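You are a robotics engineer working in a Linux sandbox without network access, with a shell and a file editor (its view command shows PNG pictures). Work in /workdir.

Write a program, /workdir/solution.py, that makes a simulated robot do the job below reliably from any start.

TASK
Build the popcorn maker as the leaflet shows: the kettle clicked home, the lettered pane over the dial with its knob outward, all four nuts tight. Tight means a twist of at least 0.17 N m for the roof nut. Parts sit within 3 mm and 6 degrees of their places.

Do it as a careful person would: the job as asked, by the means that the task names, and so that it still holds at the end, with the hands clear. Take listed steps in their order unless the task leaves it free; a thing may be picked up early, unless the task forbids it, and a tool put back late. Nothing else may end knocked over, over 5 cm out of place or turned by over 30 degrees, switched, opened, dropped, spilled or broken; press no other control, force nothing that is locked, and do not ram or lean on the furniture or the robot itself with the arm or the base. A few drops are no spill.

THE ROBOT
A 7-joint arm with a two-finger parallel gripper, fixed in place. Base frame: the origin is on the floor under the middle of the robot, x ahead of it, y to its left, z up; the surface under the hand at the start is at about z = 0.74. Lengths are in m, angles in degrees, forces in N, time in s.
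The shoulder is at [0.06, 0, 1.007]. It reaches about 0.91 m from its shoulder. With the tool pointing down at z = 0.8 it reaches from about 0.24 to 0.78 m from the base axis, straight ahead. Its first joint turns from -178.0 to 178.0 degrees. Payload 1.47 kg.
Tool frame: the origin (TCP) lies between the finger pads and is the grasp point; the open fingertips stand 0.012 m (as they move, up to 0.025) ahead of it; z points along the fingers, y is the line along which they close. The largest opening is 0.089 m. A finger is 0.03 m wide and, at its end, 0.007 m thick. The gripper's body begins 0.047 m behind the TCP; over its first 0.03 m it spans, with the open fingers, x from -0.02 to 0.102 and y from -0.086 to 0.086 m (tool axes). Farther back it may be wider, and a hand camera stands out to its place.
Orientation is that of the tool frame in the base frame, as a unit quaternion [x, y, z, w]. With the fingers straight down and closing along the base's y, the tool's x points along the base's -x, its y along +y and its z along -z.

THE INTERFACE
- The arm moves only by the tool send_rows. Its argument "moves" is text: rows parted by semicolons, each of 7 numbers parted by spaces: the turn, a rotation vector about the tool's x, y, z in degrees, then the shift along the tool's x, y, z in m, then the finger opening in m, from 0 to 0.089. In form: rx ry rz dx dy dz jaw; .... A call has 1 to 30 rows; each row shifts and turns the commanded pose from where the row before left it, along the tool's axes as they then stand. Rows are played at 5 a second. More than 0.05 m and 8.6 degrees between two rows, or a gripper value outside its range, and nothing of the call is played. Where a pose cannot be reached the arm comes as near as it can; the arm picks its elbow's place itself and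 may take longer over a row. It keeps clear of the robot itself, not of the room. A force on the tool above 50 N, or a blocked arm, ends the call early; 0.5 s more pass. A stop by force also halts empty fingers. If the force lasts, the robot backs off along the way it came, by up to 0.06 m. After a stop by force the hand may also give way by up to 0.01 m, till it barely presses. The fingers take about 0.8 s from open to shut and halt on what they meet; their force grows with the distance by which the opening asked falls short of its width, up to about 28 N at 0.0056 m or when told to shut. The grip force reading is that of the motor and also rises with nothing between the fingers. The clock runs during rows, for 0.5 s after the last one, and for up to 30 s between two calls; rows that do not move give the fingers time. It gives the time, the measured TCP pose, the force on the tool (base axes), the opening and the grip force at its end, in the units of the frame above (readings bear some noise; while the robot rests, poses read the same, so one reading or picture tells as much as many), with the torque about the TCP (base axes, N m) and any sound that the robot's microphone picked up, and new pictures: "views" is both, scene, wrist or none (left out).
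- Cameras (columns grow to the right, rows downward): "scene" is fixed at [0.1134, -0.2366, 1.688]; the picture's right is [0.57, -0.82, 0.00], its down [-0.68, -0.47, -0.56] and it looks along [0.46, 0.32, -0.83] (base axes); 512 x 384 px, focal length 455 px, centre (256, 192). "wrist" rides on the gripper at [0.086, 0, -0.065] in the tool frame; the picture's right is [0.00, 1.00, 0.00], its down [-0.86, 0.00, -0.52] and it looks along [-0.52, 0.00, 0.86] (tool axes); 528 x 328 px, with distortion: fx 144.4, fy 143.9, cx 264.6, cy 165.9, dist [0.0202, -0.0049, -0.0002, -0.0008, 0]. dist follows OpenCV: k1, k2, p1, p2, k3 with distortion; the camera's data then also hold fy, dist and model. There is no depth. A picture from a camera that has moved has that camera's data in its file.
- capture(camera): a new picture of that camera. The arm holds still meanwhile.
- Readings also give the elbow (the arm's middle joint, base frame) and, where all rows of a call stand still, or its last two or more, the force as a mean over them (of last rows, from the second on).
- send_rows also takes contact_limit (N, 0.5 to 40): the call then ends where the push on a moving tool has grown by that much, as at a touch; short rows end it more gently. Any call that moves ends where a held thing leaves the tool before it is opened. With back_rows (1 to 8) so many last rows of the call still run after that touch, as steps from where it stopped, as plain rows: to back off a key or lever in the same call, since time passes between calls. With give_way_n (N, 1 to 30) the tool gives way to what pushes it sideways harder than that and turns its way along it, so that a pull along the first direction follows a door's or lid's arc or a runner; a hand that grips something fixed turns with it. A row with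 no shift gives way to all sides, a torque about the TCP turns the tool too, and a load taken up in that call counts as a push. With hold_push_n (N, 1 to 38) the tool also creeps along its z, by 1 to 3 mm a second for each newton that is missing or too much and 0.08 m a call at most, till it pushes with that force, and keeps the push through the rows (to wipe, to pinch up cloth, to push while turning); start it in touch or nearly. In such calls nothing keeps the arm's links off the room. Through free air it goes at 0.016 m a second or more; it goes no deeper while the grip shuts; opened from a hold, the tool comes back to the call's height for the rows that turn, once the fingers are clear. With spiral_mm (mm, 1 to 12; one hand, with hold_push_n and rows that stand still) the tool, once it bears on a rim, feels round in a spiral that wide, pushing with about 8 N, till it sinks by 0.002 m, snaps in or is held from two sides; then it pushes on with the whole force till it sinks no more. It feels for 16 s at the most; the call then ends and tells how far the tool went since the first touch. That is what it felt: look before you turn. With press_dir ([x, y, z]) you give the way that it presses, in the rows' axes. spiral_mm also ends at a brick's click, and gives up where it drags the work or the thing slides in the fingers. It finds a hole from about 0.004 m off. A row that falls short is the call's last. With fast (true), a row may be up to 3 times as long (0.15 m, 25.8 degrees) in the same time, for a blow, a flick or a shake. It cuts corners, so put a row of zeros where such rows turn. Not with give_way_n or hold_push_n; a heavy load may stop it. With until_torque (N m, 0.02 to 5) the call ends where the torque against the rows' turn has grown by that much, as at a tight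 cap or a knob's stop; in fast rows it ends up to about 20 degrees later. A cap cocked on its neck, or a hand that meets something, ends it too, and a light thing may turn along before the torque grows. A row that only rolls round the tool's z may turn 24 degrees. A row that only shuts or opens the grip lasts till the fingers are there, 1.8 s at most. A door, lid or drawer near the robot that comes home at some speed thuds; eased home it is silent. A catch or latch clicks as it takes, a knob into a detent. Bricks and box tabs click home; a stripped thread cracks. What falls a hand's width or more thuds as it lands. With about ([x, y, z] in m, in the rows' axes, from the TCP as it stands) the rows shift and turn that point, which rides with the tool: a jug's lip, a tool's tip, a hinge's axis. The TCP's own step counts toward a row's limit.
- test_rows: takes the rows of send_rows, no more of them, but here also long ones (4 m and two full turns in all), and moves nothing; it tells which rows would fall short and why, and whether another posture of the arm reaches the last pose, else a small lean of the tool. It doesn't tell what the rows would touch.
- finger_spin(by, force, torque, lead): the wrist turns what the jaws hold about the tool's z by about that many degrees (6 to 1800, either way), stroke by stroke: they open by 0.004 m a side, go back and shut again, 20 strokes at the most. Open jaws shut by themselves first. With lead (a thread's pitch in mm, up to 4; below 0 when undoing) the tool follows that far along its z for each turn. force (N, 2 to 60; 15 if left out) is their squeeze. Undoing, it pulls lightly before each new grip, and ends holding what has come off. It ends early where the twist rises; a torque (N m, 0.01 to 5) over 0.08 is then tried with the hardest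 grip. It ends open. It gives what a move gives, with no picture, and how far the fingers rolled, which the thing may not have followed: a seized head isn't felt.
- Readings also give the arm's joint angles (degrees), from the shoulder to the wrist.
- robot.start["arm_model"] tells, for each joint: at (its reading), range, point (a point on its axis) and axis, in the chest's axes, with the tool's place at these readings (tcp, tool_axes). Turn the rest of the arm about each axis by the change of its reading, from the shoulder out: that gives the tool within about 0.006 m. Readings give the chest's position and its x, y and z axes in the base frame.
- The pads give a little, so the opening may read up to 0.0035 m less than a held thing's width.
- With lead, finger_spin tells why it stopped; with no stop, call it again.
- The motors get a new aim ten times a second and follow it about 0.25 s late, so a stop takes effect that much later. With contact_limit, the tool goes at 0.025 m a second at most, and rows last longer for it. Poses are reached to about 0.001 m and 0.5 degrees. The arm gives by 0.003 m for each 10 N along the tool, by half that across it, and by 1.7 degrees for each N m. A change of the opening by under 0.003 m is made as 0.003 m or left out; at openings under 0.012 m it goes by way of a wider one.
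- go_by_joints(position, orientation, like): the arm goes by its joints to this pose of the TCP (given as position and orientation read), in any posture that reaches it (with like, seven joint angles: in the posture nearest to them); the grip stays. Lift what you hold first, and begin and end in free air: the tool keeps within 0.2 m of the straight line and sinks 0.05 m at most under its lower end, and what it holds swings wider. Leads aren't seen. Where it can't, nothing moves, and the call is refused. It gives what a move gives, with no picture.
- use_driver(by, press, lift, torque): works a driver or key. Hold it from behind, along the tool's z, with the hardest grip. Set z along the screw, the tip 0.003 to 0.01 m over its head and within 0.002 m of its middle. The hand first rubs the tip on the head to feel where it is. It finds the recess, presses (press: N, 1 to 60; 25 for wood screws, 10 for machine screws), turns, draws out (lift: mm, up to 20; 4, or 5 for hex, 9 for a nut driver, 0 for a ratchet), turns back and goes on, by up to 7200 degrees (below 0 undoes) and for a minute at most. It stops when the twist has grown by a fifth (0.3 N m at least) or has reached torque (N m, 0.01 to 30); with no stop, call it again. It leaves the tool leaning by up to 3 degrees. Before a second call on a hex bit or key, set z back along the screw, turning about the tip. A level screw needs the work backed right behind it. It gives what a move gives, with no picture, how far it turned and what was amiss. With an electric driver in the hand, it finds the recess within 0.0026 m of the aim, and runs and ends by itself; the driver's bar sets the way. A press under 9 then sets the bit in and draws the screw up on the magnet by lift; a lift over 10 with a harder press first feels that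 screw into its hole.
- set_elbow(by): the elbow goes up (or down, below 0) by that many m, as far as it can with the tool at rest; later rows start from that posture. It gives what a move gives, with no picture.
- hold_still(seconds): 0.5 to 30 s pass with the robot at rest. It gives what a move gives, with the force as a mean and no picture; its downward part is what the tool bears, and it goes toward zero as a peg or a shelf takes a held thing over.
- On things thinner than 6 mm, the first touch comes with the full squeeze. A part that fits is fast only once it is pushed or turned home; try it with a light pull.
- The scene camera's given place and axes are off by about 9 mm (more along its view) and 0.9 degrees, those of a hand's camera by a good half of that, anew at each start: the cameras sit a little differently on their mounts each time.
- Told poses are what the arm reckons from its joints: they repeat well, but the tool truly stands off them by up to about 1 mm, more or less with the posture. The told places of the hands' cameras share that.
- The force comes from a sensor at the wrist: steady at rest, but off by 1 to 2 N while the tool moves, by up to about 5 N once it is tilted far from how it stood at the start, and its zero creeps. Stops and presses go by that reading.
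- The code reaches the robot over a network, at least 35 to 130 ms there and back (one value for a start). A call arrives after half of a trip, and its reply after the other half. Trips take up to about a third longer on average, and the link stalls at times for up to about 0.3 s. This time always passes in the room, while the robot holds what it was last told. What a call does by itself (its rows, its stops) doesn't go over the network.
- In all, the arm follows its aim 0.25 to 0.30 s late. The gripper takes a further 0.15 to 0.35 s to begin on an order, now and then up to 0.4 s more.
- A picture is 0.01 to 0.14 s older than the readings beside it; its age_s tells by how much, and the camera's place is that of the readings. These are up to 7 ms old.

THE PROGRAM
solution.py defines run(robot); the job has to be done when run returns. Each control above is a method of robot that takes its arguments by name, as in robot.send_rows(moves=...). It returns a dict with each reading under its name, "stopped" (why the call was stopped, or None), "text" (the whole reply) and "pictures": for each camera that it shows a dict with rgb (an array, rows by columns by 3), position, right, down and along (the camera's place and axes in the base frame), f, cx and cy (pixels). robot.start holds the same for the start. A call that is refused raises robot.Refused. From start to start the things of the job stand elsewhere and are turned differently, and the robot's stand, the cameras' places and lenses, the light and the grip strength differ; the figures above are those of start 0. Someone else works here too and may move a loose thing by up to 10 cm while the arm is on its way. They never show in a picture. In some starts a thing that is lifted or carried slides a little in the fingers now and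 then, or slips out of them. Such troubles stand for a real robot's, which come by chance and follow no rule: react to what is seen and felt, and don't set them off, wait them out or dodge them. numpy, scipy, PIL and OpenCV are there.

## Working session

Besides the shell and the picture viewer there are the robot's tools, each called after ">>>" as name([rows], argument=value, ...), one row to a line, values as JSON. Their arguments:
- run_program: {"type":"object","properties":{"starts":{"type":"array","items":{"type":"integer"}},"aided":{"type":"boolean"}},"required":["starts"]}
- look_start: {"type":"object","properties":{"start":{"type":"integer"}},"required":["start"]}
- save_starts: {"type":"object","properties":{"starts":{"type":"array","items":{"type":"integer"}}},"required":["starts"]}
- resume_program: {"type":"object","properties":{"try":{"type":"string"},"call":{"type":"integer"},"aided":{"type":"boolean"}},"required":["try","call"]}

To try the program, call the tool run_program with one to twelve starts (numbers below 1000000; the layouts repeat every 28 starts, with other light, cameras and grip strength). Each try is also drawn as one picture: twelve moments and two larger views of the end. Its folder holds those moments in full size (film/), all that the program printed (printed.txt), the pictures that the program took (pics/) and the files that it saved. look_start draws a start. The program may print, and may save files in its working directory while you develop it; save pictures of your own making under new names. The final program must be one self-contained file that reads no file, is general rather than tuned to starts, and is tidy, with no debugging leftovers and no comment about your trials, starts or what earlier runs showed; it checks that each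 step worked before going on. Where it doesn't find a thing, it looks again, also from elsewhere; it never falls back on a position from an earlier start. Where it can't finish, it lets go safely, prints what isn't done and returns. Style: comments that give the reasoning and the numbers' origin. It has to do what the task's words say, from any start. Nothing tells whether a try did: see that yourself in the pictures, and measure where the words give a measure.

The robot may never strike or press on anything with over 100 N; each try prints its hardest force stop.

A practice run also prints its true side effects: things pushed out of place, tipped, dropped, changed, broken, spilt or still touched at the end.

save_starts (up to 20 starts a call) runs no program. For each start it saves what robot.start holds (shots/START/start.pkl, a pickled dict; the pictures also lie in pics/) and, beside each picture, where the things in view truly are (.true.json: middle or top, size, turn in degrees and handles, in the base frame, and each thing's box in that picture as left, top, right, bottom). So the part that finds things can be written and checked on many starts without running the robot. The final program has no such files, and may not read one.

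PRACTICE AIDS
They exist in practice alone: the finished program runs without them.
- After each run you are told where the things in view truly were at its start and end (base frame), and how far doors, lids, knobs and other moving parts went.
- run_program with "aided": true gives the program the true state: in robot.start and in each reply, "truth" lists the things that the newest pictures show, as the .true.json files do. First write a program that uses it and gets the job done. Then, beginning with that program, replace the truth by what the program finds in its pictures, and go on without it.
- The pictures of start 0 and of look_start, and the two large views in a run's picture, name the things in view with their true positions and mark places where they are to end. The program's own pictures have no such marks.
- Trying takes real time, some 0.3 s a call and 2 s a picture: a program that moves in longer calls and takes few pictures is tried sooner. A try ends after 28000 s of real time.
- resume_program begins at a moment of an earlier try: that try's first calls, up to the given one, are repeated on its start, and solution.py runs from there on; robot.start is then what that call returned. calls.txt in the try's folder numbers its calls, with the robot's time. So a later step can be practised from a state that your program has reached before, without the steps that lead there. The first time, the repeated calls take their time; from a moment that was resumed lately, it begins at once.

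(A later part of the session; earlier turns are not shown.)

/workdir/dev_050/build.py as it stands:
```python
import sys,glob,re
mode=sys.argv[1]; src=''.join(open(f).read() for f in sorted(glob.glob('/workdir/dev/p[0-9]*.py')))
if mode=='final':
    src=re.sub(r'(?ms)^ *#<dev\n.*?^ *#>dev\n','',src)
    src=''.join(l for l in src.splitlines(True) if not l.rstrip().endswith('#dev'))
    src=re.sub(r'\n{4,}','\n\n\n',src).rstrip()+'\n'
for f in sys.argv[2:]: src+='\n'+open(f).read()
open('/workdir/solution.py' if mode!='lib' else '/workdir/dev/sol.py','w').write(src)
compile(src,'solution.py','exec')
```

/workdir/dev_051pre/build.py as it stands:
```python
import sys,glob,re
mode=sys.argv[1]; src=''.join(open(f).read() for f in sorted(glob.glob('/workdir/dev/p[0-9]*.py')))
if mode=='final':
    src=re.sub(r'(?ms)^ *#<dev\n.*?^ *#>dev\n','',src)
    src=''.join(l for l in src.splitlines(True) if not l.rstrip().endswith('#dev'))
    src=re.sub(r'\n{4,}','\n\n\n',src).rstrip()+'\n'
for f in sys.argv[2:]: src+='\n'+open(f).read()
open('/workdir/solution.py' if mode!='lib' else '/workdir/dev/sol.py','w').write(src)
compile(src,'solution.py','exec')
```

```bash
cd /workdir && python3 dev/build.py final && awk 'length>100 {print FILENAME": "FNR": "$0}' solution.py && wc -l solution.py dev/p*.py && cat dev/p1_head.py dev/p2_arm.py
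```

```text
solution.py: 763:     rough_grips: only for moving them about; righting: for standing up one that lies. yaws: turns that leave them the same in their
solution.py: 1012:             score[flat_distance(self.field, self.field[cell]) < np.clip(sort.radius, 0.022, 0.04)] = -1
solution.py: 1056:         under = self.roof.p[2] if self.roof and beside(self.roof, place) < 0 else self.height(points)
solution.py: 1200:     hidden(eye) gives patches to leave out. Random poses are hung on spots that have the colour in all pictures, and the best of them
solution.py: 1950:         stages = [(0, depth), *((pitch * k / 6, depth + 0.002) for k in range(1, 7)), (pitch, 0.022)]
solution.py: 1997:                             key=lambda pose: self.drawback(pose @ TIPPING_GRIP.tool, 0.041, others, 0.05))
solution.py: 2226:             if self.in_the_way(part, site) or part.sort is NUT and (gap < 0.07 or part.pose.tilt > 4):
solution.py: 2487:         print("Not built in: " + ", ".join(f"{len(seats)} {sort.name}" for sort, seats in left) + ".")
  2489 solution.py
   134 dev/p1_head.py
   201 dev/p2_arm.py
   257 dev/p3_vision.py
   325 dev/p4_parts.py
   434 dev/p5_find.py
   342 dev/p6_hand.py
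   284 dev/p7_look.py
   278 dev/p7b_move.py
   353 dev/p8_job.py
  5097 total
"""Builds the popcorn maker in the order of its leaflet.

The hand camera is calibrated on the maker's base. Every part is then found, measured by
fitting its known edges to close pictures, gripped, measured again in the fingers, felt into
its place, and checked there.

Lengths are in m, angles in degrees, forces in N. The sizes of the parts and of the hand were
measured in calibrated pictures; the other figures of the robot come from its description.
"""
import contextlib
import functools
import itertools

import cv2
import numpy as np
from scipy import ndimage
from scipy.spatial import distance
from scipy.spatial.transform import Rotation

#<dev
import json as _json, os as _os, time as _time
cv2.setNumThreads(1)
np.set_printoptions(precision=4, suppress=True, linewidth=200)
_DEV = {'t': 0.0, 'n': 0, 'pic': 0, 'call': 0, 'on': True}
_KEYS = {'time','position','orientation','ft_force','ft_torque','finger_gap','gripper_force','joint angles','elbow','chest position','chest axes','stopped','text','pictures','truth','taken','mean force',"joints allow a turn about the tool's z of"}
def log(*a):
    line = ' '.join(f'{x:.4f}' if isinstance(x, float) else str(x) for x in a)
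    if not _DEV['on']:
        print(line); return
    with open('log.txt', 'a') as f:
        f.write(f"[{_DEV['t']:.0f}s c{_DEV['call']} p{_DEV['pic']}] {line}\n")
def dbg(name, view, E, size=300, pad=14):
    if len(E) == 0 or _DEV.get('nodbg'): return
    uv = view.project(E[:, :3]); lo, hi = uv.min(0) - pad, uv.max(0) + pad
    c = (lo + hi) / 2; s = size / min(500, (hi - lo).max())
    M = np.array([[s, 0, size / 2 - s * c[0]], [0, s, size / 2 - s * c[1]]])
    im = cv2.warpAffine(np.ascontiguousarray(view.rgb[..., ::-1]).astype(np.uint8), M, (size, size), flags=cv2.INTER_CUBIC)
    for p in uv @ M[:, :2].T + M[:, 2]:
        if abs(p).max() < 2000: cv2.circle(im, (int(p[0] * 8), int(p[1] * 8)), 6, (0, 255, 0), -1, cv2.LINE_AA, 3)
    _DEV['n'] += 1
    cv2.putText(im, f"{_DEV['n']} p{getattr(view,'number',0)} {name}", (2, 12), 0, 0.42, (255, 0, 255), 1, cv2.LINE_AA)
    if _DEV['on']: cv2.imwrite(f"dbg_{_DEV['n']:03d}.jpg", im)
    else: _DEV.setdefault('ims', []).append(im)
#>dev

# ---------------------------------------------------------------------------- geometry

X, Y, Z = np.eye(3)
DOWN = np.diag([1.0, -1.0, -1.0])  # fingers down, the camera on the side away from the robot


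class Failed(Exception):
    """A step did not work."""


def turn(vector):
    """The rotation matrix of a rotation vector in degrees."""
    return cv2.Rodrigues(np.radians(np.asarray(vector, float)))[0]


def rotvec(matrix):
    return Rotation.from_matrix(matrix).as_rotvec(degrees=True)


def unit(vector):
    return vector / max(np.linalg.norm(vector), 1e-12)


def level(heading):
    """The level unit vector that points along a heading."""
    return np.array([np.cos(np.radians(heading)), np.sin(np.radians(heading)), 0.0])


def heading_of(vector):
    return np.degrees(np.arctan2(vector[1], vector[0]))


def wrap(angle, period=360.0):
    return (angle + period / 2) % period - period / 2


def tipping(axis):
    """The shortest rotation, as a vector, that takes the vertical to this axis."""
    return unit(np.cross(Z, axis)) * np.degrees(np.arccos(np.clip(axis[2], -1, 1)))


def flat_distance(a, b):
    return np.linalg.norm((np.asarray(a) - b)[..., :2], axis=-1)


class Pose:
    """A position p and a rotation matrix R; a @ b chains two poses."""

    def __init__(self, p=(0, 0, 0), R=None):
        self.p = np.array(p, float)
        self.R = np.eye(3) if R is None else R

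    def __matmul__(self, other):
        return Pose(self(other.p), self.R @ other.R)

    def __call__(self, points):
        return np.asarray(points, float) @ self.R.T + self.p

    def __add__(self, shift):
        return Pose(self.p + shift, self.R)

    def inverse(self):
        return Pose(-self.p @ self.R, self.R.T)

    def at_height(self, z):
        return self + (z - self.p[2]) * Z

    @property
    def yaw(self):
        return heading_of(self.R[:, 0])

    @property
    def tilt(self):
        return np.degrees(np.arccos(np.clip(self.R[2, 2], -1, 1)))
    #<dev
    def __repr__(self):
        return f'<{self.p[0]:.4f} {self.p[1]:.4f} {self.p[2]:.4f} yaw {self.yaw:.1f} tilt {self.tilt:.1f}>'
    #>dev


def upright(p, yaw=0.0):
    return Pose(p, turn(yaw * Z))


def hand_axes(heading, lean=0.0):
    """Tool axes with the camera toward `heading`; a lean above 0 swings the fingers that way."""
    return turn(heading * Z) @ turn(-lean * Y) @ DOWN


# ---------------------------------------------------------------------------- the arm

SHOULDER = np.array([0.06, 0.0, 1.007])
CAMERA = Pose((0.086, 0.0, -0.065), turn(-31.15 * Y) @ turn(90 * Z))  # in the tool frame
OPEN = 0.089


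def tip_length(gap):
    """How far the fingertips stand ahead of the TCP: they swing on links 0.055 m long."""
    return np.sqrt(0.055 ** 2 - (gap / 2 - 0.009) ** 2) - 0.030


def hand_boxes(gap):
    """Boxes round the hand and wrist in the tool frame, as [box, low or high corner, axis]."""
    tip, half = tip_length(gap), gap / 2
    boxes = [((-0.021, -0.048, -0.077), (0.021, 0.048, -0.047)),  # front of the body
             ((-0.037, -0.050, -0.150), (0.037, 0.050, -0.077)),  # body
             ((-0.048, -0.048, -0.270), (0.048, 0.048, -0.150)),  # wrist
             ((0.069, -0.015, -0.095), (0.103, 0.015, -0.049)),   # camera
             ((0.030, -0.005, -0.125), (0.075, 0.005, -0.075)),   # its stalk
             ((-0.062, -0.018, -0.125), (-0.025, 0.018, -0.081))]  # housing opposite it
    finger = [((-0.015, half, tip - 0.026), (0.015, half + 0.007, tip)),
              ((-0.005, half, tip - 0.026), (0.005, half + 0.014, tip - 0.007)),  # rib on its back
              ((-0.016, half, tip - 0.060), (0.016, half + 0.016, tip - 0.026)),
              ((-0.016, half / 2, -0.060), (0.016, half + 0.032, tip - 0.046)),
              ((-0.012, 0.030, -0.095), (0.012, 0.058 + 0.32 * gap, -0.045))]
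    boxes += finger + [((a[0], -b[1], a[2]), (b[0], -a[1], b[2])) for a, b in finger]
    return np.array(boxes)


def corners(box):
    return np.array(list(itertools.product(*np.transpose(box))))


def posture(tool):
    """With the elbow on top: the wrist's centre, the way from there to the tool's axis, and
    the forearm's direction.

    From the arm's model: upper arm 0.298 m, forearm 0.351 m with its axis 12.75 degrees below
    that line, and the wrist's centre 0.247 m behind the TCP and 0.076 m aside.
    """
    along = tool.R[:, 2]
    flange = tool.p - SHOULDER - 0.247 * along
    forearm = unit(flange)
    for _ in range(3):
        aside = unit(forearm - (forearm @ along) * along)
        wrist = flange - 0.076 * aside
        length = np.linalg.norm(wrist)
        bend = np.arccos(min(1, (length ** 2 + 0.351 ** 2 - 0.298 ** 2) / (2 * length * 0.351)))
        pitch = np.arcsin(wrist[2] / length) - bend - np.radians(12.75)
        forearm = np.cos(pitch) * unit(wrist * (1, 1, 0)) + np.sin(pitch) * Z
    return SHOULDER + wrist, aside, forearm


def wrist_state(tool):
    """The spare reach at a tool pose, and the last two joints' angles."""
    wrist, aside, forearm = posture(tool)
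    return (0.649 - np.linalg.norm(wrist - SHOULDER),
            np.degrees(np.arccos(np.clip(forearm @ tool.R[:, 2], -1, 1))),
            np.degrees(np.arctan2(-aside @ tool.R[:, 1], aside @ tool.R[:, 0])))


def reachable(tool):
    """Neither stretched nor folded flat, the wrist bent, and clear of its stops at 175."""
    spare, bend, roll = wrist_state(tool)
    folded = bend < 15 or tool.R[:, 2] @ level(heading_of(tool.p)) > 0.3 and spare > 0.36
    return 0.008 < spare < 0.48 and abs(roll) < 150 and not folded


def between(a, b, step, turn_step=8.0):
    """Poses on a straight line from a to b; the hand never rolls through its joint's stop."""
    def split(tool):
        tip = tipping(-tool.R[:, 2])
        roll = heading_of((turn(-tip) @ tool.R)[:, 0])
        azimuth = heading_of(tool.p)
        return tip, azimuth + wrap(roll - azimuth)

    (tip_a, roll_a), (tip_b, roll_b) = split(a), split(b)
    angle = np.hypot(np.linalg.norm(tip_b - tip_a), roll_b - roll_a) * 1.05
    count = max(1, int(np.ceil(max(np.linalg.norm(b.p - a.p) / step, angle / turn_step))))
    return [Pose(a.p + s * (b.p - a.p),
                 turn(tip_a + s * (tip_b - tip_a)) @ hand_axes(roll_a + s * (roll_b - roll_a)))
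            for s in np.arange(1, count + 1) / count]


class Arm:
    """Moves the tool by poses in the base frame.

    Rows add to the robot's own aim, which it does not report. `aim` is our reckoning of it.
    """

    def __init__(self, robot):
        self.robot = robot
        self.jaw = min(OPEN, robot.start["finger_gap"])
        self.loaded = False  # whether the fingers are meant to be holding something
        self.sounds = []
        self.sag = 0.0       # what the heights that the robot tells are found to lack
        self._read(robot.start)
        self._resync()

    def _read(self, reply):
        self.reply = reply
        self.tool = Pose(reply["position"] + self.sag * Z,
                         Rotation.from_quat(reply["orientation"]).as_matrix())
        self.gap = reply["finger_gap"]
        self.force = np.array(reply["ft_force"])
        self.stopped = reply["stopped"]
        self.sounds.append(str(reply.get("heard")))
        _DEV['t'] = reply['time']  #dev

    def _resync(self):
        self.aim, self.arrivals = self.tool, 1

    def correct_heights(self, by):
        """Adds to all heights of the tool: the robot's stand leaves them off by up to 2 mm."""
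        self.sag += by
        self.tool, self.aim = self.tool + by * Z, self.aim + by * Z
        log('  sag', round(self.sag * 1e3, 2))  #dev

    def call(self, name, **arguments):
        """Calls a control that leaves the robot's aim where the tool ends."""
        _DEV['call'] += 1  #dev
        self._read(getattr(self.robot, name)(**arguments))
        log(name, {k: v for k, v in arguments.items() if k != 'moves'}, self.tool, 'gap', self.gap, 'F', self.force, '|', self.stopped and self.stopped[:90], '|', ' / '.join(l for l in self.reply['text'].split('\n') if l.split(':')[0] not in ('time', 'position', 'orientation', 'ft_force', 'finger_gap', 'gripper_force', 'joint angles', 'elbow', 'chest position', 'chest axes', 'stopped') and not l.startswith(('joints allow','stopped in'))))  #dev
        self._resync()
        return self.reply

    def play(self, poses, **options):
        """Sends one row for each pose. True if all of them were played."""
        for first in range(0, len(poses), 30):
            rows = []
            for pose in poses[first:first + 30]:
                move = self.aim.inverse() @ pose
                rows.append(" ".join(f"{v:.5f}" for v in (*rotvec(move.R), *move.p, self.jaw)))
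                self.aim = pose
            _DEV['call'] += 1  #dev
            self._read(self.robot.send_rows(moves="; ".join(rows), **options))
            if 'hold_push_n' in options or 'give_way_n' in options or self.stopped or set(self.reply) - _KEYS: log('  rows', len(rows), options, 'off', np.round((self.tool.p - self.aim.p) * 1e3, 1), self.tool, 'gap', self.gap, 'F', self.force, '|', self.stopped and self.stopped[:90], '|', ' / '.join(l for l in self.reply['text'].split('\n') if l.split(':')[0] not in ('time', 'position', 'orientation', 'ft_force', 'finger_gap', 'gripper_force', 'joint angles', 'elbow', 'chest position', 'chest axes', 'stopped') and not l.startswith(('joints allow','stopped in'))))  #dev
            if self.stopped or "hold_push_n" in options or "give_way_n" in options:
                self._resync()
            if self.stopped:
                if self.loaded and "left the tool" in self.stopped:
                    raise Failed("a part slipped out of the fingers")
                return False
        return True

    def push(self, target, step=0.002, **options):
        """A straight move that may meet something. True if it was not stopped."""
        return self.play(between(self.aim, target, step), **options)

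    def go(self, *targets, step=0.045, rest=0):
        """Straight moves through free air, checked at the end."""
        for _ in range(3):
            poses = []
            for target in targets:
                poses += between(poses[-1] if poses else self.aim, target, step)
            if not self.play(poses + poses[-1:] * rest):
                if "left the tool" in self.stopped:
                    continue  # empty fingers have only come off something that they touched
                raise Failed(f"a move was stopped: {self.stopped}")
            miss = self.tool.p - self.aim.p
            twist = rotvec(self.tool.R @ self.aim.R.T)
            if np.linalg.norm(miss) < 0.004 and np.linalg.norm(twist) < 1.5:
                # The joints move in steps of about 1.5 mm at the tool, so each arrival is a
                # noisy reading of the robot's aim: average them.
                self.arrivals = min(self.arrivals + 1, 8)
                self.aim = Pose(self.aim.p + miss / self.arrivals,
                                turn(twist / self.arrivals) @ self.aim.R)
                return
            log('  missed', targets[-1], miss, twist, self.reply['joint angles'])  #dev
            self._resync()
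            targets = targets[-1:]
        raise Failed("the arm does not reach a pose")

    def settle(self, target, tolerance=0.0003, point=(0, 0, 0), tries=6):
        """Goes to a pose until a point that rides with the tool is sideways within tolerance.

        A slightly different height puts the joints on other steps, and so gives a new chance.
        """
        nudge = np.zeros(3)
        for attempt in range(tries):
            self.go(target + nudge, step=0.015)
            miss = (self.tool(point) - target(point)) * (1, 1, 0)
            if np.linalg.norm(miss) < tolerance * (1 + attempt / 6):
                break
            nudge = 0.5 * nudge * (1, 1, 0) - 0.6 * miss + 0.0007 * ((attempt + 1) % 3) * Z
        log('  settle', attempt, np.round(miss * 1e3, 2))  #dev

    def grip(self, opening):
        self.jaw = opening
        self.play([self.aim] * 3)
        log('  grip', opening, '->', self.gap, self.reply['gripper_force'], self.force)  #dev

    def untwist(self, tool):
        """Goes to a pose high in free air, in the plain posture with the elbow on top."""
        _, bend, roll = wrist_state(tool)
        like = [heading_of(tool.p - SHOULDER), -10, 0, 120, 0, bend, roll]
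        self.call("go_by_joints", position=tool.p.tolist(),
                  orientation=Rotation.from_matrix(tool.R).as_quat().tolist(),
                  like=[float(angle) for angle in like])
```

```bash
cd /workdir && cat dev/p8_job.py
```

```text
# ---------------------------------------------------------------------------- the job

RODS = [quarter((ROD, ROD, 0)) for quarter in QUARTERS]

# The leaflet's steps, each with its seats in the base's frame, whose x axis points to the
# dial. The heights are those at which the parts rest when they are home.
STEPS = [(CATCHER, [Pose()]),
         (KETTLE, [Pose(0.028 * Z)]),
         (STIRRER, [Pose(0.040 * Z)]),
         (LID, [Pose(0.070 * Z)]),
         (POST, [Pose(rod - 0.004 * Z) for rod in RODS]),
         (PANE, [upright(ROD * level(side), side - 90) for side in (90, 180, 270)]),
         (HATCH, [upright(ROD * X, -90)]),
         (ROOF, [Pose(POST_TOP * Z)]),
         (NUT, [Pose(rod + 0.125 * Z) for rod in RODS])]


class Job(Mover):
    """Builds the parts in, one after another."""

    def site(self, parts=()):
        """Where to build: so near that the hand can stand upright over every rod."""
        def spare(pose):
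            axes = hand_axes(heading_of(pose.p))
            return min(wrist_state(Pose(pose(rod + 0.17 * Z), axes))[0] for rod in RODS)

        base = self.base
        inward = -level(heading_of(base.pose.p - SHOULDER))
        front, way = max(base.points(), key=lambda point: point @ inward), 0.0
        # The base stays on the mat, well within 0.05 m of where it stood, and short of `parts`.
        while (spare(base.pose + way * inward) < 0.05 and way + self.drawn < 0.039
               and self.floor.beyond(front + way * inward) < -0.008
               and not any(self.in_the_way(part, base.pose + way * inward) for part in parts)):
            way += 0.004
        log('draw', way, spare(base.pose), spare(base.pose + way * inward))  #dev
        return base.pose + (way if way > 0.01 else 0) * inward

    def in_the_way(self, part, site):
        now, then = (beside(pose, part.points()).min() for pose in (self.base.pose, site))
        return then < min(0.012, now - 0.001)

    def prepare(self):
        """Clears the site, and slides the base there by its pedestal."""
        arm, base, site = self.arm, self.base, self.site()
        for part in self.parts[1:]:
            # Nuts come last, when the maker stands tall. Beside it the hand then needs 0.07 m,
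            # and more for a nut that lies, which only a close look tells.
            gap = beside(site, part.middle())
            if not (self.in_the_way(part, site) or part.sort in SMALL and gap < 0.105):
                continue
            if not self.inspect(part):
                self.lost = True
                raise Failed(f"the {part.sort.name} is no longer where it was")
            if self.in_the_way(part, site) or part.sort is NUT and (gap < 0.07 or part.pose.tilt > 4):
                self.shift(part, site)
        goal = self.site(self.parts[1:])
        way = goal.p - base.pose.p
        if not way.any():
            return
        choice = self.plan(base, [goal], BASE.grips, 0.02)
        if choice is None:
            raise Failed("the hand cannot get at the base")
        self.approach(base, choice[0])
        self.close_on(base, choice[0])
        self.drawn += np.linalg.norm(way)
        # Aiming a little higher takes weight off its feet, so that it slides and does not tip.
        arm.push(arm.aim + 0.005 * Z)
        arm.push(arm.aim + way, step=0.005)
        arm.push(arm.aim + -0.005 * Z)
        self.release()
        base.pose = goal
        self.measure_base(self.close_looks(base))

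    def fetch(self, sort, vacant):
        """Picks up a part so that it can go into a vacant seat. Gives its pose in that seat."""
        seats = [seat @ upright((0, 0, 0), yaw) for seat in vacant for yaw in sort.yaws]
        passed = []  # parts that the hand cannot get at, perhaps until a neighbour is gone
        for _ in range(10):
            part = self.seek(sort, passed)
            goals = [self.base.pose @ each for each in seats]
            # How a tipped part sits in the fingers is too uncertain for fitting it.
            steady = sort in PANES or part.pose.tilt < 4
            choice = steady and self.plan(part, goals, sort.grips, sort.stroke)
            if choice:
                self.pick(part, choice[0])
                return seats[goals.index(choice[1])]
            if self.retrieve(part) if sort in PANES else self.shift(part, self.base.pose):
                continue
            passed.append(part)
            if len(passed) < len(vacant):
                continue
            if sort is POST or not self.wanted(POST):
                break
            self.rake(part)
            passed.clear()
        raise Failed(f"the {sort.name} cannot be taken so that it fits")

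    def line_up(self, seat):
        """Holds the part over the mouth of its seat, by a fresh look at both."""
        sort = self.held.sort
        hover = (sort.stroke + sort.slide) * Z
        self.travel(within_reach(self.base.pose @ seat @ self.hold.inverse() + hover), rest=1)
        _DEV['tag'] = 'hover ' + sort.name  #dev
        view = self.watch_held()
        if sort is not ROOF:  # the roof hides the deck
            self.measure_base([view], 0.0005)
        tool = self.base.pose @ seat @ self.hold.inverse()
        if self.drawback(tool, self.grip.width + 0.004, self.obstacles(), sort.stroke) == np.inf:
            raise Failed(f"the {sort.name} has slid too far in the fingers")
        self.arm.go(within_reach(tool + hover))

    def enter(self, goal):
        """Brings the held part from above into the mouth of its seat, or onto its rim."""
        arm, stroke = self.arm, self.held.sort.stroke
        tool = goal @ self.hold.inverse() + stroke * Z
        if arm.push(tool + 0.004 * Z, step=0.004, contact_limit=3):
            arm.settle(tool + 0.004 * Z, point=self.hold.p, tries=4)
            return arm.push(arm.aim + -0.009 * Z, step=0.0015, contact_limit=2)
        return False

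    def gauge(self, goal):
        """Feels how a pane has slid and turned in the fingers, by touching it on two rods."""
        arm, edge, clear = self.arm, [], self.held.sort.slide * Z
        for end in (-1, 1):
            tool = goal @ Pose((0.018 * end, 0, ROD_TOP)) @ self.hold.inverse()
            arm.go(within_reach(tool + clear))
            if all(arm.push(tool + z * Z, step=0.0015, contact_limit=2) for z in (0.015, -0.010)):
                raise Failed(f"the {self.held.sort.name} misses the rods")
            edge.append((arm.tool @ self.hold).inverse()(goal((ROD * end, 0, ROD_TOP))))
            arm.go(arm.aim + 0.005 * Z, within_reach(tool + clear))
        (x, _, z), rise_of_middle = edge[1] - edge[0], np.mean(edge, 0)[2]
        swing = np.array([0, 0, 0, 0, -np.degrees(np.arctan(z / x)), 0])
        log('  gauge', round(rise_of_middle * 1e3, 1), round(swing[4], 2))  #dev
        self.hold = moved(self.hold @ Pose(rise_of_middle * Z), swing,
                          Pose(self.grip.pads, self.hold.R))

    def wiggle(self):
        """Presses lightly and turns the part to and fro, for its corners to find their way."""
        tool, axis = self.arm.aim, Pose((self.arm.aim @ self.hold).p)
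        poses = [moved(tool, np.array([0, 0, 0, 0, 0, yaw]), axis)
                 for yaw in (1, 2, 3, 2, 1, 0, -1, -2, -3, -2, -1, 0)]
        self.arm.play(poses, hold_push_n=3, press_dir=(-tool.R[2]).tolist())

    def lower(self, goal):
        """Pushes the held part down, gently, feeling round if it sticks. True if it seems home."""
        arm, sort = self.arm, self.held.sort
        # A long part that stops a little short may only have slid, and cannot fall from there.
        slack = sort.slide if sort.stroke > 0.1 else 0.0025
        remedies = [lambda: self.feel(3, spiral=3), self.wiggle, lambda: self.feel(3, spiral=5)]
        for _ in range(12):
            left = self.above(goal)
            log('  above', round(left * 1e3, 1), 'side', np.round(((arm.tool @ self.hold).p - goal.p)[:2] * 1e3, 1))  #dev
            arm.push(arm.aim + -(left + 0.003) * Z, step=0.004 if left > 0.02 else 0.002,
                     contact_limit=5)
            stuck = self.above(goal) > left - 0.002
            if stuck and self.above(goal) > slack:
                self.watch_held()
            if self.above(goal) < (slack if stuck else 0.0025):
                log('  home', round(self.above(goal) * 1e3, 1), 'side', np.round(((arm.tool @ self.hold).p - goal.p)[:2] * 1e3, 1))  #dev
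                return True
            if stuck:
                if sort in PANES or not remedies:
                    break
                remedies.pop(0)()
        return False

    def insert(self, goal):
        """Takes the held part from above its seat down into it. True if it seems home."""
        sort = self.held.sort
        if sort in PANES:
            self.gauge(goal)
            self.arm.go(goal @ self.hold.inverse() + (ROD_TOP + 0.005) * Z)
            self.arm.push(self.arm.aim + -0.010 * Z, contact_limit=2)
            return self.enter_slot(goal, POST_TOP, SEARCH @ goal.R.T[:2]) and self.lower(goal)
        entered = self.enter(goal)
        if sort is NUT:
            return self.screw_down(goal)
        if not entered and self.above(goal) > max(0.0025, sort.stroke - 0.006):
            self.feel(3, spiral=3)
        return self.lower(goal)

    def lift_out(self, goal):
        rest = self.held.sort.stroke + 0.015 - self.above(goal)
        if rest > 0 and not self.arm.push(self.arm.aim + rest * Z, step=0.004, contact_limit=10):
            raise Failed(f"the {self.held.sort.name} is stuck")

    def excess(self, part):
        """How far a part stands above where it is thought to be, felt with the shut fingers."""
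        # On the pin in the kettle, on the catcher's wall, and else on top. One fingertip does
        # it, so that nothing wedges between the two; at a post their edge passes by the rod.
        spots = {KETTLE: 0.036 * Z, CATCHER: self.grip.spot + 0.008 * Z}
        felt = self.touch(part.pose(spots.get(part.sort, part.sort.height * Z)),
                          0.021 * X if part.sort is POST else 0.0035 * Y)
        if felt is None:
            self.lost = True
            raise Failed(f"the {part.sort.name} is not in its place")
        return felt

    def click(self):
        """Presses the kettle, which the shut fingers touch, until it is heard to snap home."""
        for force in (24, 32):  # its catch takes about 20 N
            if "snap" not in self.arm.sounds:
                self.feel(force)
        return "snap" in self.arm.sounds

    def screw_down(self, goal):
        """Spins the held nut, which rests on its rod, until it is tight."""
        arm = self.arm
        log('  nut rests', round(self.above(goal) * 1e3, 1))  #dev
        self.feel(3, spiral=3)  # else it may fall off the rod when the fingers first open
        log('  nut rests', round(self.above(goal) * 1e3, 1))  #dev
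        # On its thread a nut rests 0.006 m above its seat, and on the rod's end 0.008 m.
        if not 0.002 < self.above(goal) < (0.009 if "two sides" in str(arm.stopped) else 0.0072):
            return False
        arm.loaded = False  # the fingers let go between strokes
        # It takes about six turns, and a call ends after two and a half. The pitch is 1 mm.
        # The twist asked is half as much again as the 0.17 N m needed.
        for _ in range(5):
            arm.call("finger_spin", by=1440, lead=1.0, torque=0.25, force=15)
            if arm.stopped:
                break
        if "on nothing" in str(arm.stopped):
            self.lost = True
            raise Failed("a nut fell off its rod")
        if "torque asked" not in str(arm.stopped):
            self.unscrew()
        return True

    def unscrew(self):
        """Takes off a nut that has not taken the thread, or has seized on its way."""
        arm = self.arm
        for _ in range(4):
            arm.loaded = False
            arm.call("finger_spin", by=-1440, lead=-1.0, torque=0.5, force=15)
            # The call ends with the fingers open, unless they hold what has come off.
            arm.loaded = 0.001 < arm.gap < self.grip.width + 0.002
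            if arm.loaded:
                break
        raise Failed("a nut does not screw down")

    def build_in(self, sort, vacant):
        """Puts one part into one of the vacant seats, and strikes that off the list."""
        seat = self.fetch(sort, vacant)
        part, arm, inside = self.held, self.arm, False
        for _ in range(3):
            if not inside:
                self.line_up(seat)
            goal = self.base.pose @ seat
            arm.sounds.clear()
            if not (self.lower(goal) if inside else self.insert(goal)):
                self.lift_out(goal)
                inside = False
                continue
            self.release()
            part.pose = goal + (part.pose(self.grip.spot) - goal(self.grip.spot)) * (1, 1, 0)
            excess = self.excess(part)
            home = excess < 0.004 and self.click() if sort is KETTLE else excess < 0.002
            arm.go(arm.aim + 0.02 * Z, step=0.01)
            if home:
                if sort is not KETTLE:  # which was felt before its click
                    arm.correct_heights(-np.clip(excess, -0.002, 0.002) / 2)
                part.pose, part.built = goal, True
                vacant.remove(min(vacant, key=lambda each: flat_distance(each.p, seat.p)))
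                return
            part.pose = part.pose + excess * Z
            arm.grip(self.grip.width + 0.006)
            self.close_on(part, self.grip)
            inside = sort.stroke > 0.1
            if sort is NUT:
                self.unscrew()
            elif inside:
                self.wiggle()
            else:
                self.lift_out(goal)
        raise Failed(f"the {sort.name} does not go home")

    def let_go(self):
        """Frees the hand and takes it up clear."""
        arm = self.arm
        if self.held and self.held is not self.base and arm.loaded and arm.gap > 0.001:
            try:
                self.put_away()
            except Failed:
                # Whatever is below, it is better set on that than dropped.
                arm.loaded, self.lost = False, True
                arm.push(arm.aim.at_height(TABLE + 0.03), step=0.005, contact_limit=3)
        if self.held and self.held.sort in PANES:  # it lies somewhere below
            self.held.pose = upright(arm.tool.p * (1, 1, 0) + MAT * Z)
            self.held.rack, self.held.certainty = None, 0.0
        self.held, arm.loaded = None, False
        arm.grip(min(OPEN, arm.gap + 0.008))
        arm.push(arm.aim + 0.03 * Z, step=0.005, contact_limit=10)
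        self.withdraw()

    def attempt(self, step, *arguments):
        """Tries a step a few times, looking afresh after each mishap."""
        for again in range(5):
            try:
                if again:
                    self.let_go()
                if self.lost or again > 1:
                    self.survey()
                step(*arguments)
                return True
            except (Failed, self.arm.robot.Refused) as mishap:
                print(f"Mishap: {mishap}.")
                log('MISHAP', mishap)  #dev
        return False


def run(robot):
    job = Job(robot)
    left = [(sort, list(seats)) for sort, seats in STEPS]
    left = job.restore(left)  #dev
    if job.attempt(job.prepare):
        job.checkpoint(left)  #dev
        while left and job.attempt(job.build_in, *left[0]):
            left = [(sort, vacant) for sort, vacant in left if vacant]
            job.checkpoint(left)  #dev
    try:
        job.let_go()
    except (Failed, robot.Refused) as mishap:
        print(f"The hand may not be clear: {mishap}.")
    if left:
        print("Not built in: " + ", ".join(f"{len(seats)} {sort.name}" for sort, seats in left) + ".")
    else:
        print("The popcorn maker is built.")
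#<dev
import pickle as _pk, glob as _gl, traceback as _tb
_SORTS = {s.name: s for s in (BASE, CATCHER, KETTLE, STIRRER, LID, POST, RACK, PANE, HATCH, ROOF, NUT)}
def _checkpoint(s, left):
    k = 17 - sum(len(v) for _, v in left); log('=== done', k, left and left[0][0].name); P = lambda p: (p.p, p.R)
    _pk.dump(dict(k=k, left=[(q.name, [P(x) for x in v]) for q, v in left], t=s.arm.reply['time'], tcp=s.arm.tool.p, mount=s.mount, aim=P(s.arm.aim), jaw=s.arm.jaw, call=_DEV['call'], floor=P(s.floor.pose), leaflet=s.leaflet, sag=s.arm.sag, surveys=s.surveys,
        parts=[(p.sort.name, P(p.pose), p.built, s.parts.index(p.rack) if p.rack in s.parts else None) for p in s.parts]), open(f"ck_{k:02d}_c{_DEV['call']}.pkl", 'wb'))
def _restore(s, left):
    if s.arm.reply['time'] < 1: return left
    for f in sorted(_gl.glob('/workdir/runs/*/ck_*.pkl'))[::-1]:
        d = _pk.load(open(f, 'rb'))
        if 'floor' in d and abs(d['t'] - s.arm.reply['time']) < 0.3 and np.allclose(d['tcp'], s.arm.tool.p + d.get('sag', 0) * Z, atol=3e-4):
            s.arm.correct_heights(d.get('sag', 0))
            s.mount, s.arm.aim, s.arm.jaw, _DEV['call'], s.leaflet, s.surveys, s.drawn = d['mount'], Pose(*d['aim']), d['jaw'], d['call'], d['leaflet'], d['surveys'], 1
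            s.lost = False; s.floor = Floor.__new__(Floor); s.floor.pose = Pose(*d['floor']); s.pegs = s.floor.pose(PEGS); s.leaflet = s.leaflet[s.leaflet[:, 0] > 0.7]
            s.parts = [Part(_SORTS[n], Pose(*p)) for n, p, _, _ in d['parts']]
            for part, (_, _, built, rack) in zip(s.parts, d['parts']):
                part.built = built
                if rack is not None: part.rack = s.parts[rack]
            s.base = s.parts[0]; return [(_SORTS[n], [Pose(*x) for x in v]) for n, v in d['left']]
    raise Exception('no checkpoint')
Job.checkpoint, Job.restore, _run = _checkpoint, _restore, run
def run(robot):
    try: _run(robot)
    except Exception: log(_tb.format_exc()); print(_tb.format_exc()[-200:])
#>dev
```

```bash
cd /workdir && cat dev/p7b_move.py
```

```text
# ---------------------------------------------------------------------------- moving things

# Places to try for a pane, along and across its slot, which takes it from about 1 mm off.
SEARCH = 0.001 * np.array([(0, 0), (1.2, 0), (-1.2, 0), (0, 1), (0, -1), (1.2, 1), (-1.2, -1),
                           (1.2, -1), (-1.2, 1), (2.5, 0), (-2.5, 0), (0, 2), (0, -2)])
ACROSS = 0.001 * np.array([0, 1, -1, 2, -2, 0.5, -0.5, 1.5, -1.5, 3, -3, 4, -4])

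# A pane in a rack on one corner. That finds the slot even if the pane is held 0.02 m and
# 10 degrees off; let go, it then sinks until its lower edge rests on the slot's end.
COCKED = Pose(-0.015 * X, turn(-20 * Y)) @ Pose(0.0585 * X)


def by_cost(way):
    return way[0]


def raised(pose, angle):
    """A pane that lies or leans, hinged up about its bottom edge."""
    return pose @ Pose(R=turn(-np.sign(pose.R[2, 1]) * angle * X))


def under_edge(pose, grip, gap, angle, pitch, depth):
    """The tool's pose with the top edge of a pane resting on its lower pad, `depth` from the tip.

    The pane is raised by `angle`, and the fingers lie as the pane would if raised by `pitch`.
    """
    side = np.sign(pose.R[2, 1])
    edge = raised(pose, angle)(grip.spot - 0.0015 * side * Y)
    pad = (tip_length(gap) - depth) * Z - gap / 2 * side * grip.tool.R[1, 1] * Y
    axes = raised(pose, pitch).R @ grip.tool.R
    return Pose(edge - axes @ pad, axes)


def swept(pose, angle, points):
    """Whether a pane would meet some points as it is raised by an angle."""
    x, y, z = pose.inverse()(points).T
    y = y * np.sign(pose.R[2, 1])
    return ((np.abs(x) < 0.0585) & (y > 0.005) & (np.hypot(y, z) < 0.119)
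            & (np.degrees(np.arctan2(y, z)) < angle)).any()


def scoops(pose, grip):
    """Ways to get the lower finger under a pane's top edge and raise it into the grip.

    Each is a cost, an opening, the tool's poses, and the angle by which the pane is raised.
    """
    for pitch, depth in itertools.product((20, 35, 45, 55), (0.011, 0.007, 0.0035)):
        gap = 0.013 + (depth + 0.004) * np.tan(np.radians(pitch))
        stages = [(0, depth), *((pitch * k / 6, depth + 0.002) for k in range(1, 7)), (pitch, 0.022)]
        # A little past the edge, in case the pane slides away before it rides up.
        path = [under_edge(pose, grip, gap, angle, pitch, far) + -0.002 * pose.R[:, 2]
                for angle, far in stages]
        path.insert(0, path[0] + 0.02 * pose.R[:, 2])
        yield pitch / 30 + 0.012 / depth, gap, path, pitch


class Mover(Bench):
    """Brings parts that lie badly to where the hand can take them well."""

    def free_spots(self, part, site):
        """A few flat places within easy reach that have room for the hand round them."""
        spots = flat_grid((0.38, -0.45), (0.62, 0.45), 0.02).reshape(-1, 3)
        spots = spots[(np.abs(self.floor.beyond(spots)) > part.sort.radius + 0.012)
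                      & (np.abs(np.hypot(*spots.T[:2]) - 0.52) < 0.1)
                      & (np.abs(spots[:, 1] - self.floor.pose.p[1]) < self.floor.HALF[1])
                      & (beside(site, spots) > 0.11)]
        taken = self.obstacles(but=part)
        room = np.array([flat_distance(taken, spot).min() for spot in spots]) - part.sort.radius
        cost = flat_distance(spots, part.middle()) - 5 * np.minimum(room, 0.08)
        chosen = []
        for spot in spots[np.argsort(cost)]:
            if all(flat_distance(spot, other) > 0.06 for other in chosen):
                chosen.append(spot)
        return chosen[:8]

    def lying_goals(self, part, spots):
        """Ways to lay a part on its side so that it can then be stood up."""
        sort, others, goals = part.sort, self.obstacles(but=part), []
        spots = [spot for spot in spots if flat_distance(spot, part.middle()) > 0.03]
        ways = itertools.product(spots, (-120, -90, 90, 120), sort.righting)
        for spot, way, grip in ways:
            axes = turn((heading_of(spot) + way + 90) * Z)
            pose = self.floor.rest(sort, spot, axes @ turn(90 * X))
            if (flat_distance(others, spot).min() > sort.height / 2 + 0.015
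                    and self.drawback(pose @ grip.tool, grip.opening, others, 0.05) < 4):
                goals.append(pose if part.pose.tilt < 150
                             else self.floor.rest(sort, spot, axes @ turn(105 * X)))
        return goals

    def shift(self, part, site):
        """Stands a part on a free flat spot, or else lays it there turned. False if it cannot."""
        sort, spots = part.sort, self.free_spots(part, site)
        if part.pose.tilt > 150:  # it is round, so we are free to choose its yaw
            others = self.obstacles(but=part)
            part.pose = min((part.pose @ upright((0, 0, 0), yaw) for yaw in ROUND),
                            key=lambda pose: self.drawback(pose @ TIPPING_GRIP.tool, 0.041, others, 0.05))
        standing = [self.floor.rest(sort, spot, turn(yaw * Z)) for spot in spots for yaw in ROUND]
        options, ends = [(standing, sort.all_grips)], [part.pose]
        if part.pose.tilt > 30:
            options.append((self.lying_goals(part, spots), sort.all_grips))
            if sort is POST:  # its two ends are alike
                ends.append(part.pose @ Pose(sort.height * Z, turn(180 * X)))
        if sort is NUT:
            as_it_lies = [self.floor.rest(sort, spot, turn(yaw * Z) @ part.pose.R)
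                          for spot in spots for yaw in ROUND]
            options += [(as_it_lies, snatching_grips(part, ahead)) for ahead in (0.003, -0.003)]
        for (goals, grips), pose in itertools.product(options, ends):
            part.pose = pose
            choice = self.plan(part, goals, grips, 0.02)
            if choice:
                self.pick(part, choice[0])
                self.set_down(choice[1])
                self.release()
                return True
        return False

    def rake(self, part):
        """Pushes a part that the hand cannot get at to where it can, with a post as a rake."""
        arm, sort, post = self.arm, part.sort, self.seek(POST)
        others, beyond = self.obstacles(but=part), self.floor.beyond
        for way, heading in itertools.product((0.06, 0.10, 0.14, 0.18), ROUND):
            ahead = level(heading)
            track = part.middle() + np.outer(spread(-sort.radius - 0.022, way), ahead)
            there = part.pose + way * ahead
            # Nothing may be in the way, and the part cannot be pushed up onto the mat.
            if (min(flat_distance(others, spot).min() for spot in track) < sort.radius + 0.01
                    or beyond(part.middle()) > max(0, beyond(track[-1]) + 0.003)
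                    or min(self.drawback(there @ grip.tool, grip.opening, others, 0.05)
                           for grip in sort.all_grips) > 2):
                continue
            starts = [self.floor.rest(POST, track[0], turn((heading + yaw) * Z)) for yaw in SQUARE]
            grip, start = self.plan(post, starts, POST.grips, 0.02) or (None, None)
            if grip and self.drawback(start @ grip.tool + way * ahead, 0.024, others, 0.02) < 9:
                self.pick(post, grip)
                self.set_down(start)
                arm.go(arm.aim + (self.floor.height(track, 0.012).max() - start.p[2] + 0.003) * Z)
                arm.push(arm.aim + (way + 0.012) * ahead, step=0.005, contact_limit=4)
                arm.go(arm.aim + -0.005 * ahead)
                part.pose = there
                return self.put_away()
        raise Failed(f"the hand cannot get at the {sort.name}")

    def enter_slot(self, goal, mouth, offsets):
        """Finds the slot for the held pane, `mouth` above its goal, by touching lightly.

        Pressing and feeling round would not do: a push on one corner turns it in the fingers.
        """
        arm = self.arm
        for offset in offsets:
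            arm.go(arm.aim + 0.003 * Z)
            arm.settle(goal @ self.hold.inverse() + (offset + (mouth + 0.003) * Z),
                       point=self.hold.p, tries=4)
            arm.push(arm.aim + -0.011 * Z, step=0.001, contact_limit=2)
            if self.above(goal) < mouth - 0.0025:
                log('  entered', offset)  #dev
                return True
        return False

    def stand_for(self, pane, tool, width):
        """The cheapest way to park a pane with the tool at a pose in its frame.

        Gives the cost, its pose in a rack, a shift from there to just beside the rack, and the
        quarter turn with which it stands there.
        """
        choices, others = [(np.inf, None, None, None)], self.obstacles(but=pane)
        for rack, end, face, spin in itertools.product(self.free_racks(0.015, 0.2, but=pane),
                                                       QUARTERS[::2], QUARTERS[::2], SPINS):
            stand = rack.pose @ end @ COCKED @ face
            there = stand @ spin @ tool
            turns = 1 - (abs(spin.R[2, 2]) if pane.sort is PANE else spin.R[2, 2])
            cost = self.drawback(there, width + 0.006, others, 0.05) + 5 * turns + stand.p[0]
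            for aside in np.outer((0.014, -0.014), stand.R[:, 1]) if cost < np.inf else []:
                choices.append((cost + self.drawback(there + aside, width, others, 0.05) / 2
                                + 4 * self.mishandled(there), stand, aside, spin))
        return min(choices, key=by_cost)

    def park(self):
        """Stands the held pane in a rack, as near to the right way up as the hand can."""
        arm, pane = self.arm, self.held
        _, stand, aside, spin = self.stand_for(pane, self.hold.inverse(), self.grip.width)
        if stand is None:
            raise Failed(f"no rack can take the {pane.sort.name}")
        self.hold = self.hold @ spin.inverse()
        tool = stand @ self.hold.inverse()
        log('park', stand, tool)  #dev
        self.misses.append(tool)
        # How low it hangs from the fingers is felt first, on the mat beside the rack.
        self.travel(tool + aside + (RACK.height + pane.sort.slide) * Z)
        if arm.push(tool + aside + -0.02 * Z, contact_limit=2):
            raise Failed(f"the {pane.sort.name} does not reach the mat")
        mouth = self.above(stand) + RACK.height
        log('  hangs', round(self.above(stand) * 1e3, 1))  #dev
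        arm.go(arm.aim + RACK.height * Z)
        if not self.enter_slot(stand, mouth, np.outer(ACROSS, stand.R[:, 1])):
            raise Failed(f"the {pane.sort.name} does not go into a rack")
        arm.push(arm.aim + -RACK.height * Z, contact_limit=2)
        self.misses.pop()
        self.hold, pane.rack = self.hold @ spin, None
        self.release()

    def put_away(self):
        """Sets the held part down where it is safe: a pane in a rack, others on a free spot."""
        arm, part = self.arm, self.held
        arm.push(self.above_all(arm.aim), step=0.005, contact_limit=10)
        if part.sort in PANES:
            return self.park()
        self.watch_held()
        goals = [self.floor.rest(part.sort, spot, turn(yaw * Z))
                 for spot in self.free_spots(part, self.base.pose) for yaw in ROUND]
        others, gap = self.obstacles(), self.grip.width + 0.006
        self.set_down(min(goals, key=lambda goal: self.drawback(goal @ self.hold.inverse(), gap,
                                                                others, 0.03)))
        self.release()

    def alight(self, tool, gap):
        """Comes down to a pose close above the floor; if it touches, it stays just off it."""
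        arm = self.arm
        self.misses.append(tool)
        arm.jaw = gap
        self.travel(tool + 0.025 * Z)
        if not arm.push(tool + -0.001 * Z, contact_limit=2):
            if arm.tool.p[2] > tool.p[2] + 0.003:
                raise Failed("the fingers came down on something")
            arm.go(arm.aim + 0.0005 * Z)
        log('  alight', round((arm.tool.p[2] - tool.p[2]) * 1e3, 1))  #dev

    def scoop(self, pane, grip, gap, path):
        """Raises a pane's edge on the lower finger until it lies in the grip, and lifts it."""
        arm = self.arm
        self.alight(path[0], gap)
        # Whatever stops one of these steps has only come sooner than thought.
        for last, pose in zip(path, path[1:]):
            arm.push(Pose(arm.aim.p + pose.p - last.p, pose.R), step=0.004, contact_limit=5)
        _DEV['tag'] = 'scooped'; self.snap()  #dev
        arm.grip(0)
        if not 0.001 < arm.gap < 0.006:
            raise Failed(f"the fingers missed the {pane.sort.name}")
        self.misses.pop()
        self.held, self.grip, self.hold, self.sighted = pane, grip, grip.tool.inverse(), None
        arm.loaded = True
        arm.push(arm.aim + 0.05 * Z, step=0.005, contact_limit=8)

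    def retrieve(self, pane):
        """Takes up a pane that lies, leans or stands turned, and parks it. False if it cannot."""
        others, best, choice = self.obstacles(but=pane), np.inf, None
        others = others[flat_distance(others, pane.middle()) < 0.4]
        grips = list(itertools.product(SPINS, EDGE_GRIPS + CORNER_GRIPS + END_GRIPS + SIDE_GRIPS))
        grips += [(Pose(), grip) for grip in KNOB_GRIPS if pane.sort is HATCH]
        for spin, grip in grips:
            frame = pane.pose @ spin  # the edge to be gripped is this frame's top
            tool = frame @ grip.tool
            if clearance(tool, grip.width, others) < 0.001:
                continue  # the fingers would shut on something else as well
            path = [short_of(tool, grip, way) for way in (0.045, 0.02, 0)]
            weak = grip in END_GRIPS or grip in SIDE_GRIPS
            ways = [(self.path_cost(path, grip.opening, others) + 4 * self.mishandled(tool)
                     + 3 * weak, functools.partial(self.pick, pane, grip))]
            if grip in EDGE_GRIPS and abs(frame.R[2, 1]) > 0.2:
                ways += [(cost + self.path_cost(path[:2] + path[2::2], gap, others)
                          + 4 * self.mishandled(path[0]),
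                          functools.partial(self.scoop, pane, grip, gap, path))
                         for cost, gap, path, pitch in scoops(frame, grip)
                         if not swept(frame, pitch, others)]
            cost, way = min(ways, key=by_cost)
            if cost < best:
                cost += self.stand_for(pane, spin @ grip.tool, grip.width)[0]
            if cost < best:
                best, choice = cost, (spin, way)
        log('retrieve', round(best, 2), choice and (choice[1].func.__name__, pane.pose @ choice[0] @ choice[1].args[1].tool, choice[1].args[1].spot, choice[1].args[2:3]))  #dev
        if choice is None:
            return False
        spin, take = choice
        pane.pose, pane.rack = pane.pose @ spin, None
        take()
        self.hold = self.hold @ spin.inverse()
        self.park()
        return True
```

```bash
cd /workdir && sed -n 755,772p solution.py; echo ......; sed -n 1000,1018p solution.py; echo ......; sed -n 1050,1060p solution.py; echo .....; sed -n 1194,1206p solution.py; grep -n "def within_reach" -A14 solution.py; cat dev/ed.py
```

```text
    grip.tool, grip.spot = moved(grip.tool, np.array([0, 0, 0, 0, spin, 0]), Pose(KNOB)), KNOB
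    return grip


class Sort:
    """What like parts share.

    outline(eye): their edges. body: points that fill them. grips: for fitting them;
    rough_grips: only for moving them about; righting: for standing up one that lies. yaws: turns that leave them the same in their
    place. symmetry: the period and step in which yaws are tried in pictures. tumbles: the
    tilts at which they also come to rest. stroke: how far they go down into their place.
    slide: the most that they can slide in the fingers and still be held. fringe: further
    points that the hand keeps clear of once they are built in.
    """

    def __init__(self, name, outline, body, grips=(), rough_grips=(), righting=(), yaws=ROUND,
                 symmetry=(1, 1), tumbles=(), stroke=0.0, slide=0.02, fringe=np.zeros((0, 3))):
        self.name, self.outline, self.pieces, self.body = name, outline, body, np.vstack(body)
......
            score[((self.field > low) & (self.field < high))[..., :2].all(-1)] = -1
        if roof:  # a nut may have fallen onto its flat brim, which is 0.04 m wide
            inward = -beside(roof, self.field)
            score = np.where(inward > 0, self.brass_spots(roof.p[2]) * (inward < 0.04), score)
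        for part in taken:
            low, high = part.sort.body.min(0)[:2], part.sort.body.max(0)[:2]
            local = part.pose.inverse()(self.field + part.middle()[2] * Z)[..., :2]
            score[((local > low) & (local < high)).all(-1)
                  & (flat_distance(self.field, part.middle()) < 1.5 * part.sort.radius)] = -1
        for _ in range(count):
            cell = np.unravel_index(np.argmax(score), score.shape)
            places.append(self.field[cell])
            score[flat_distance(self.field, self.field[cell]) < np.clip(sort.radius, 0.022, 0.04)] = -1
        return places


class Floor:
    """What things rest on: the table, the mat on it, and in the end the maker's roof."""

......
        return np.where(self.beyond(points) < margin, MAT, TABLE)

    def rest(self, sort, place, axes):
        """A part turned to these axes, its middle over `place`, lowered until it touches."""
        pose = Pose(place - axes @ sort.middle, axes)
        points = pose(sort.body)
        under = self.roof.p[2] if self.roof and beside(self.roof, place) < 0 else self.height(points)
        return pose + (under - points[:, 2]).max() * Z

    def astride(self, sort, place):
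        """Whether a part there may tip: its middle is not well over the mat, yet its foot is."""
.....
    return [part.pose(box) for box in boxes]


def band_poses(views, sort, low, high, hidden):
    """Poses of a pane, best first, at which its bands cover their colour between two corners.

    hidden(eye) gives patches to leave out. Random poses are hung on spots that have the colour in all pictures, and the best of them
    are shaken, ever more gently. Also gives the function that rates such poses.
    """
    name, bands = BANDS[sort]
    rng, maps = np.random.default_rng(0), []
    for view in views:
        free = view.free.copy()
1338:def within_reach(tool):
1339-    """The pose, drawn in toward the robot or pushed out from it as far as the arm needs."""
1340-    outward = level(heading_of(tool.p - SHOULDER))
1341-    while wrist_state(tool)[0] < 0.012 and np.hypot(*tool.p[:2]) > 0.4:
1342-        tool = tool + -0.004 * outward
1343-    return tool
1344-
1345-
1346-def viewpoint(camera, heading, lean):
1347-    axes = hand_axes(heading, lean)
1348-    return within_reach(Pose(camera - axes @ CAMERA.p, axes))
1349-
1350-
1351-def rise(tool):
1352-    """The way out from a grip: as near to straight up as the fingers' faces allow."""
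def edit(f,*pairs):
    f='/workdir/dev/'+f; s=open(f).read()
    for a,b in pairs:
        assert a in s,(f,a)
        s=s.replace(a,b)
    open(f,'w').write(s)
def span(f,a,b,new):
    f='/workdir/dev/'+f; s=open(f).read(); i=s.index(a); j=s.index(b,i) if b else len(s)
    open(f,'w').write(s[:i]+new+s[j:])
```

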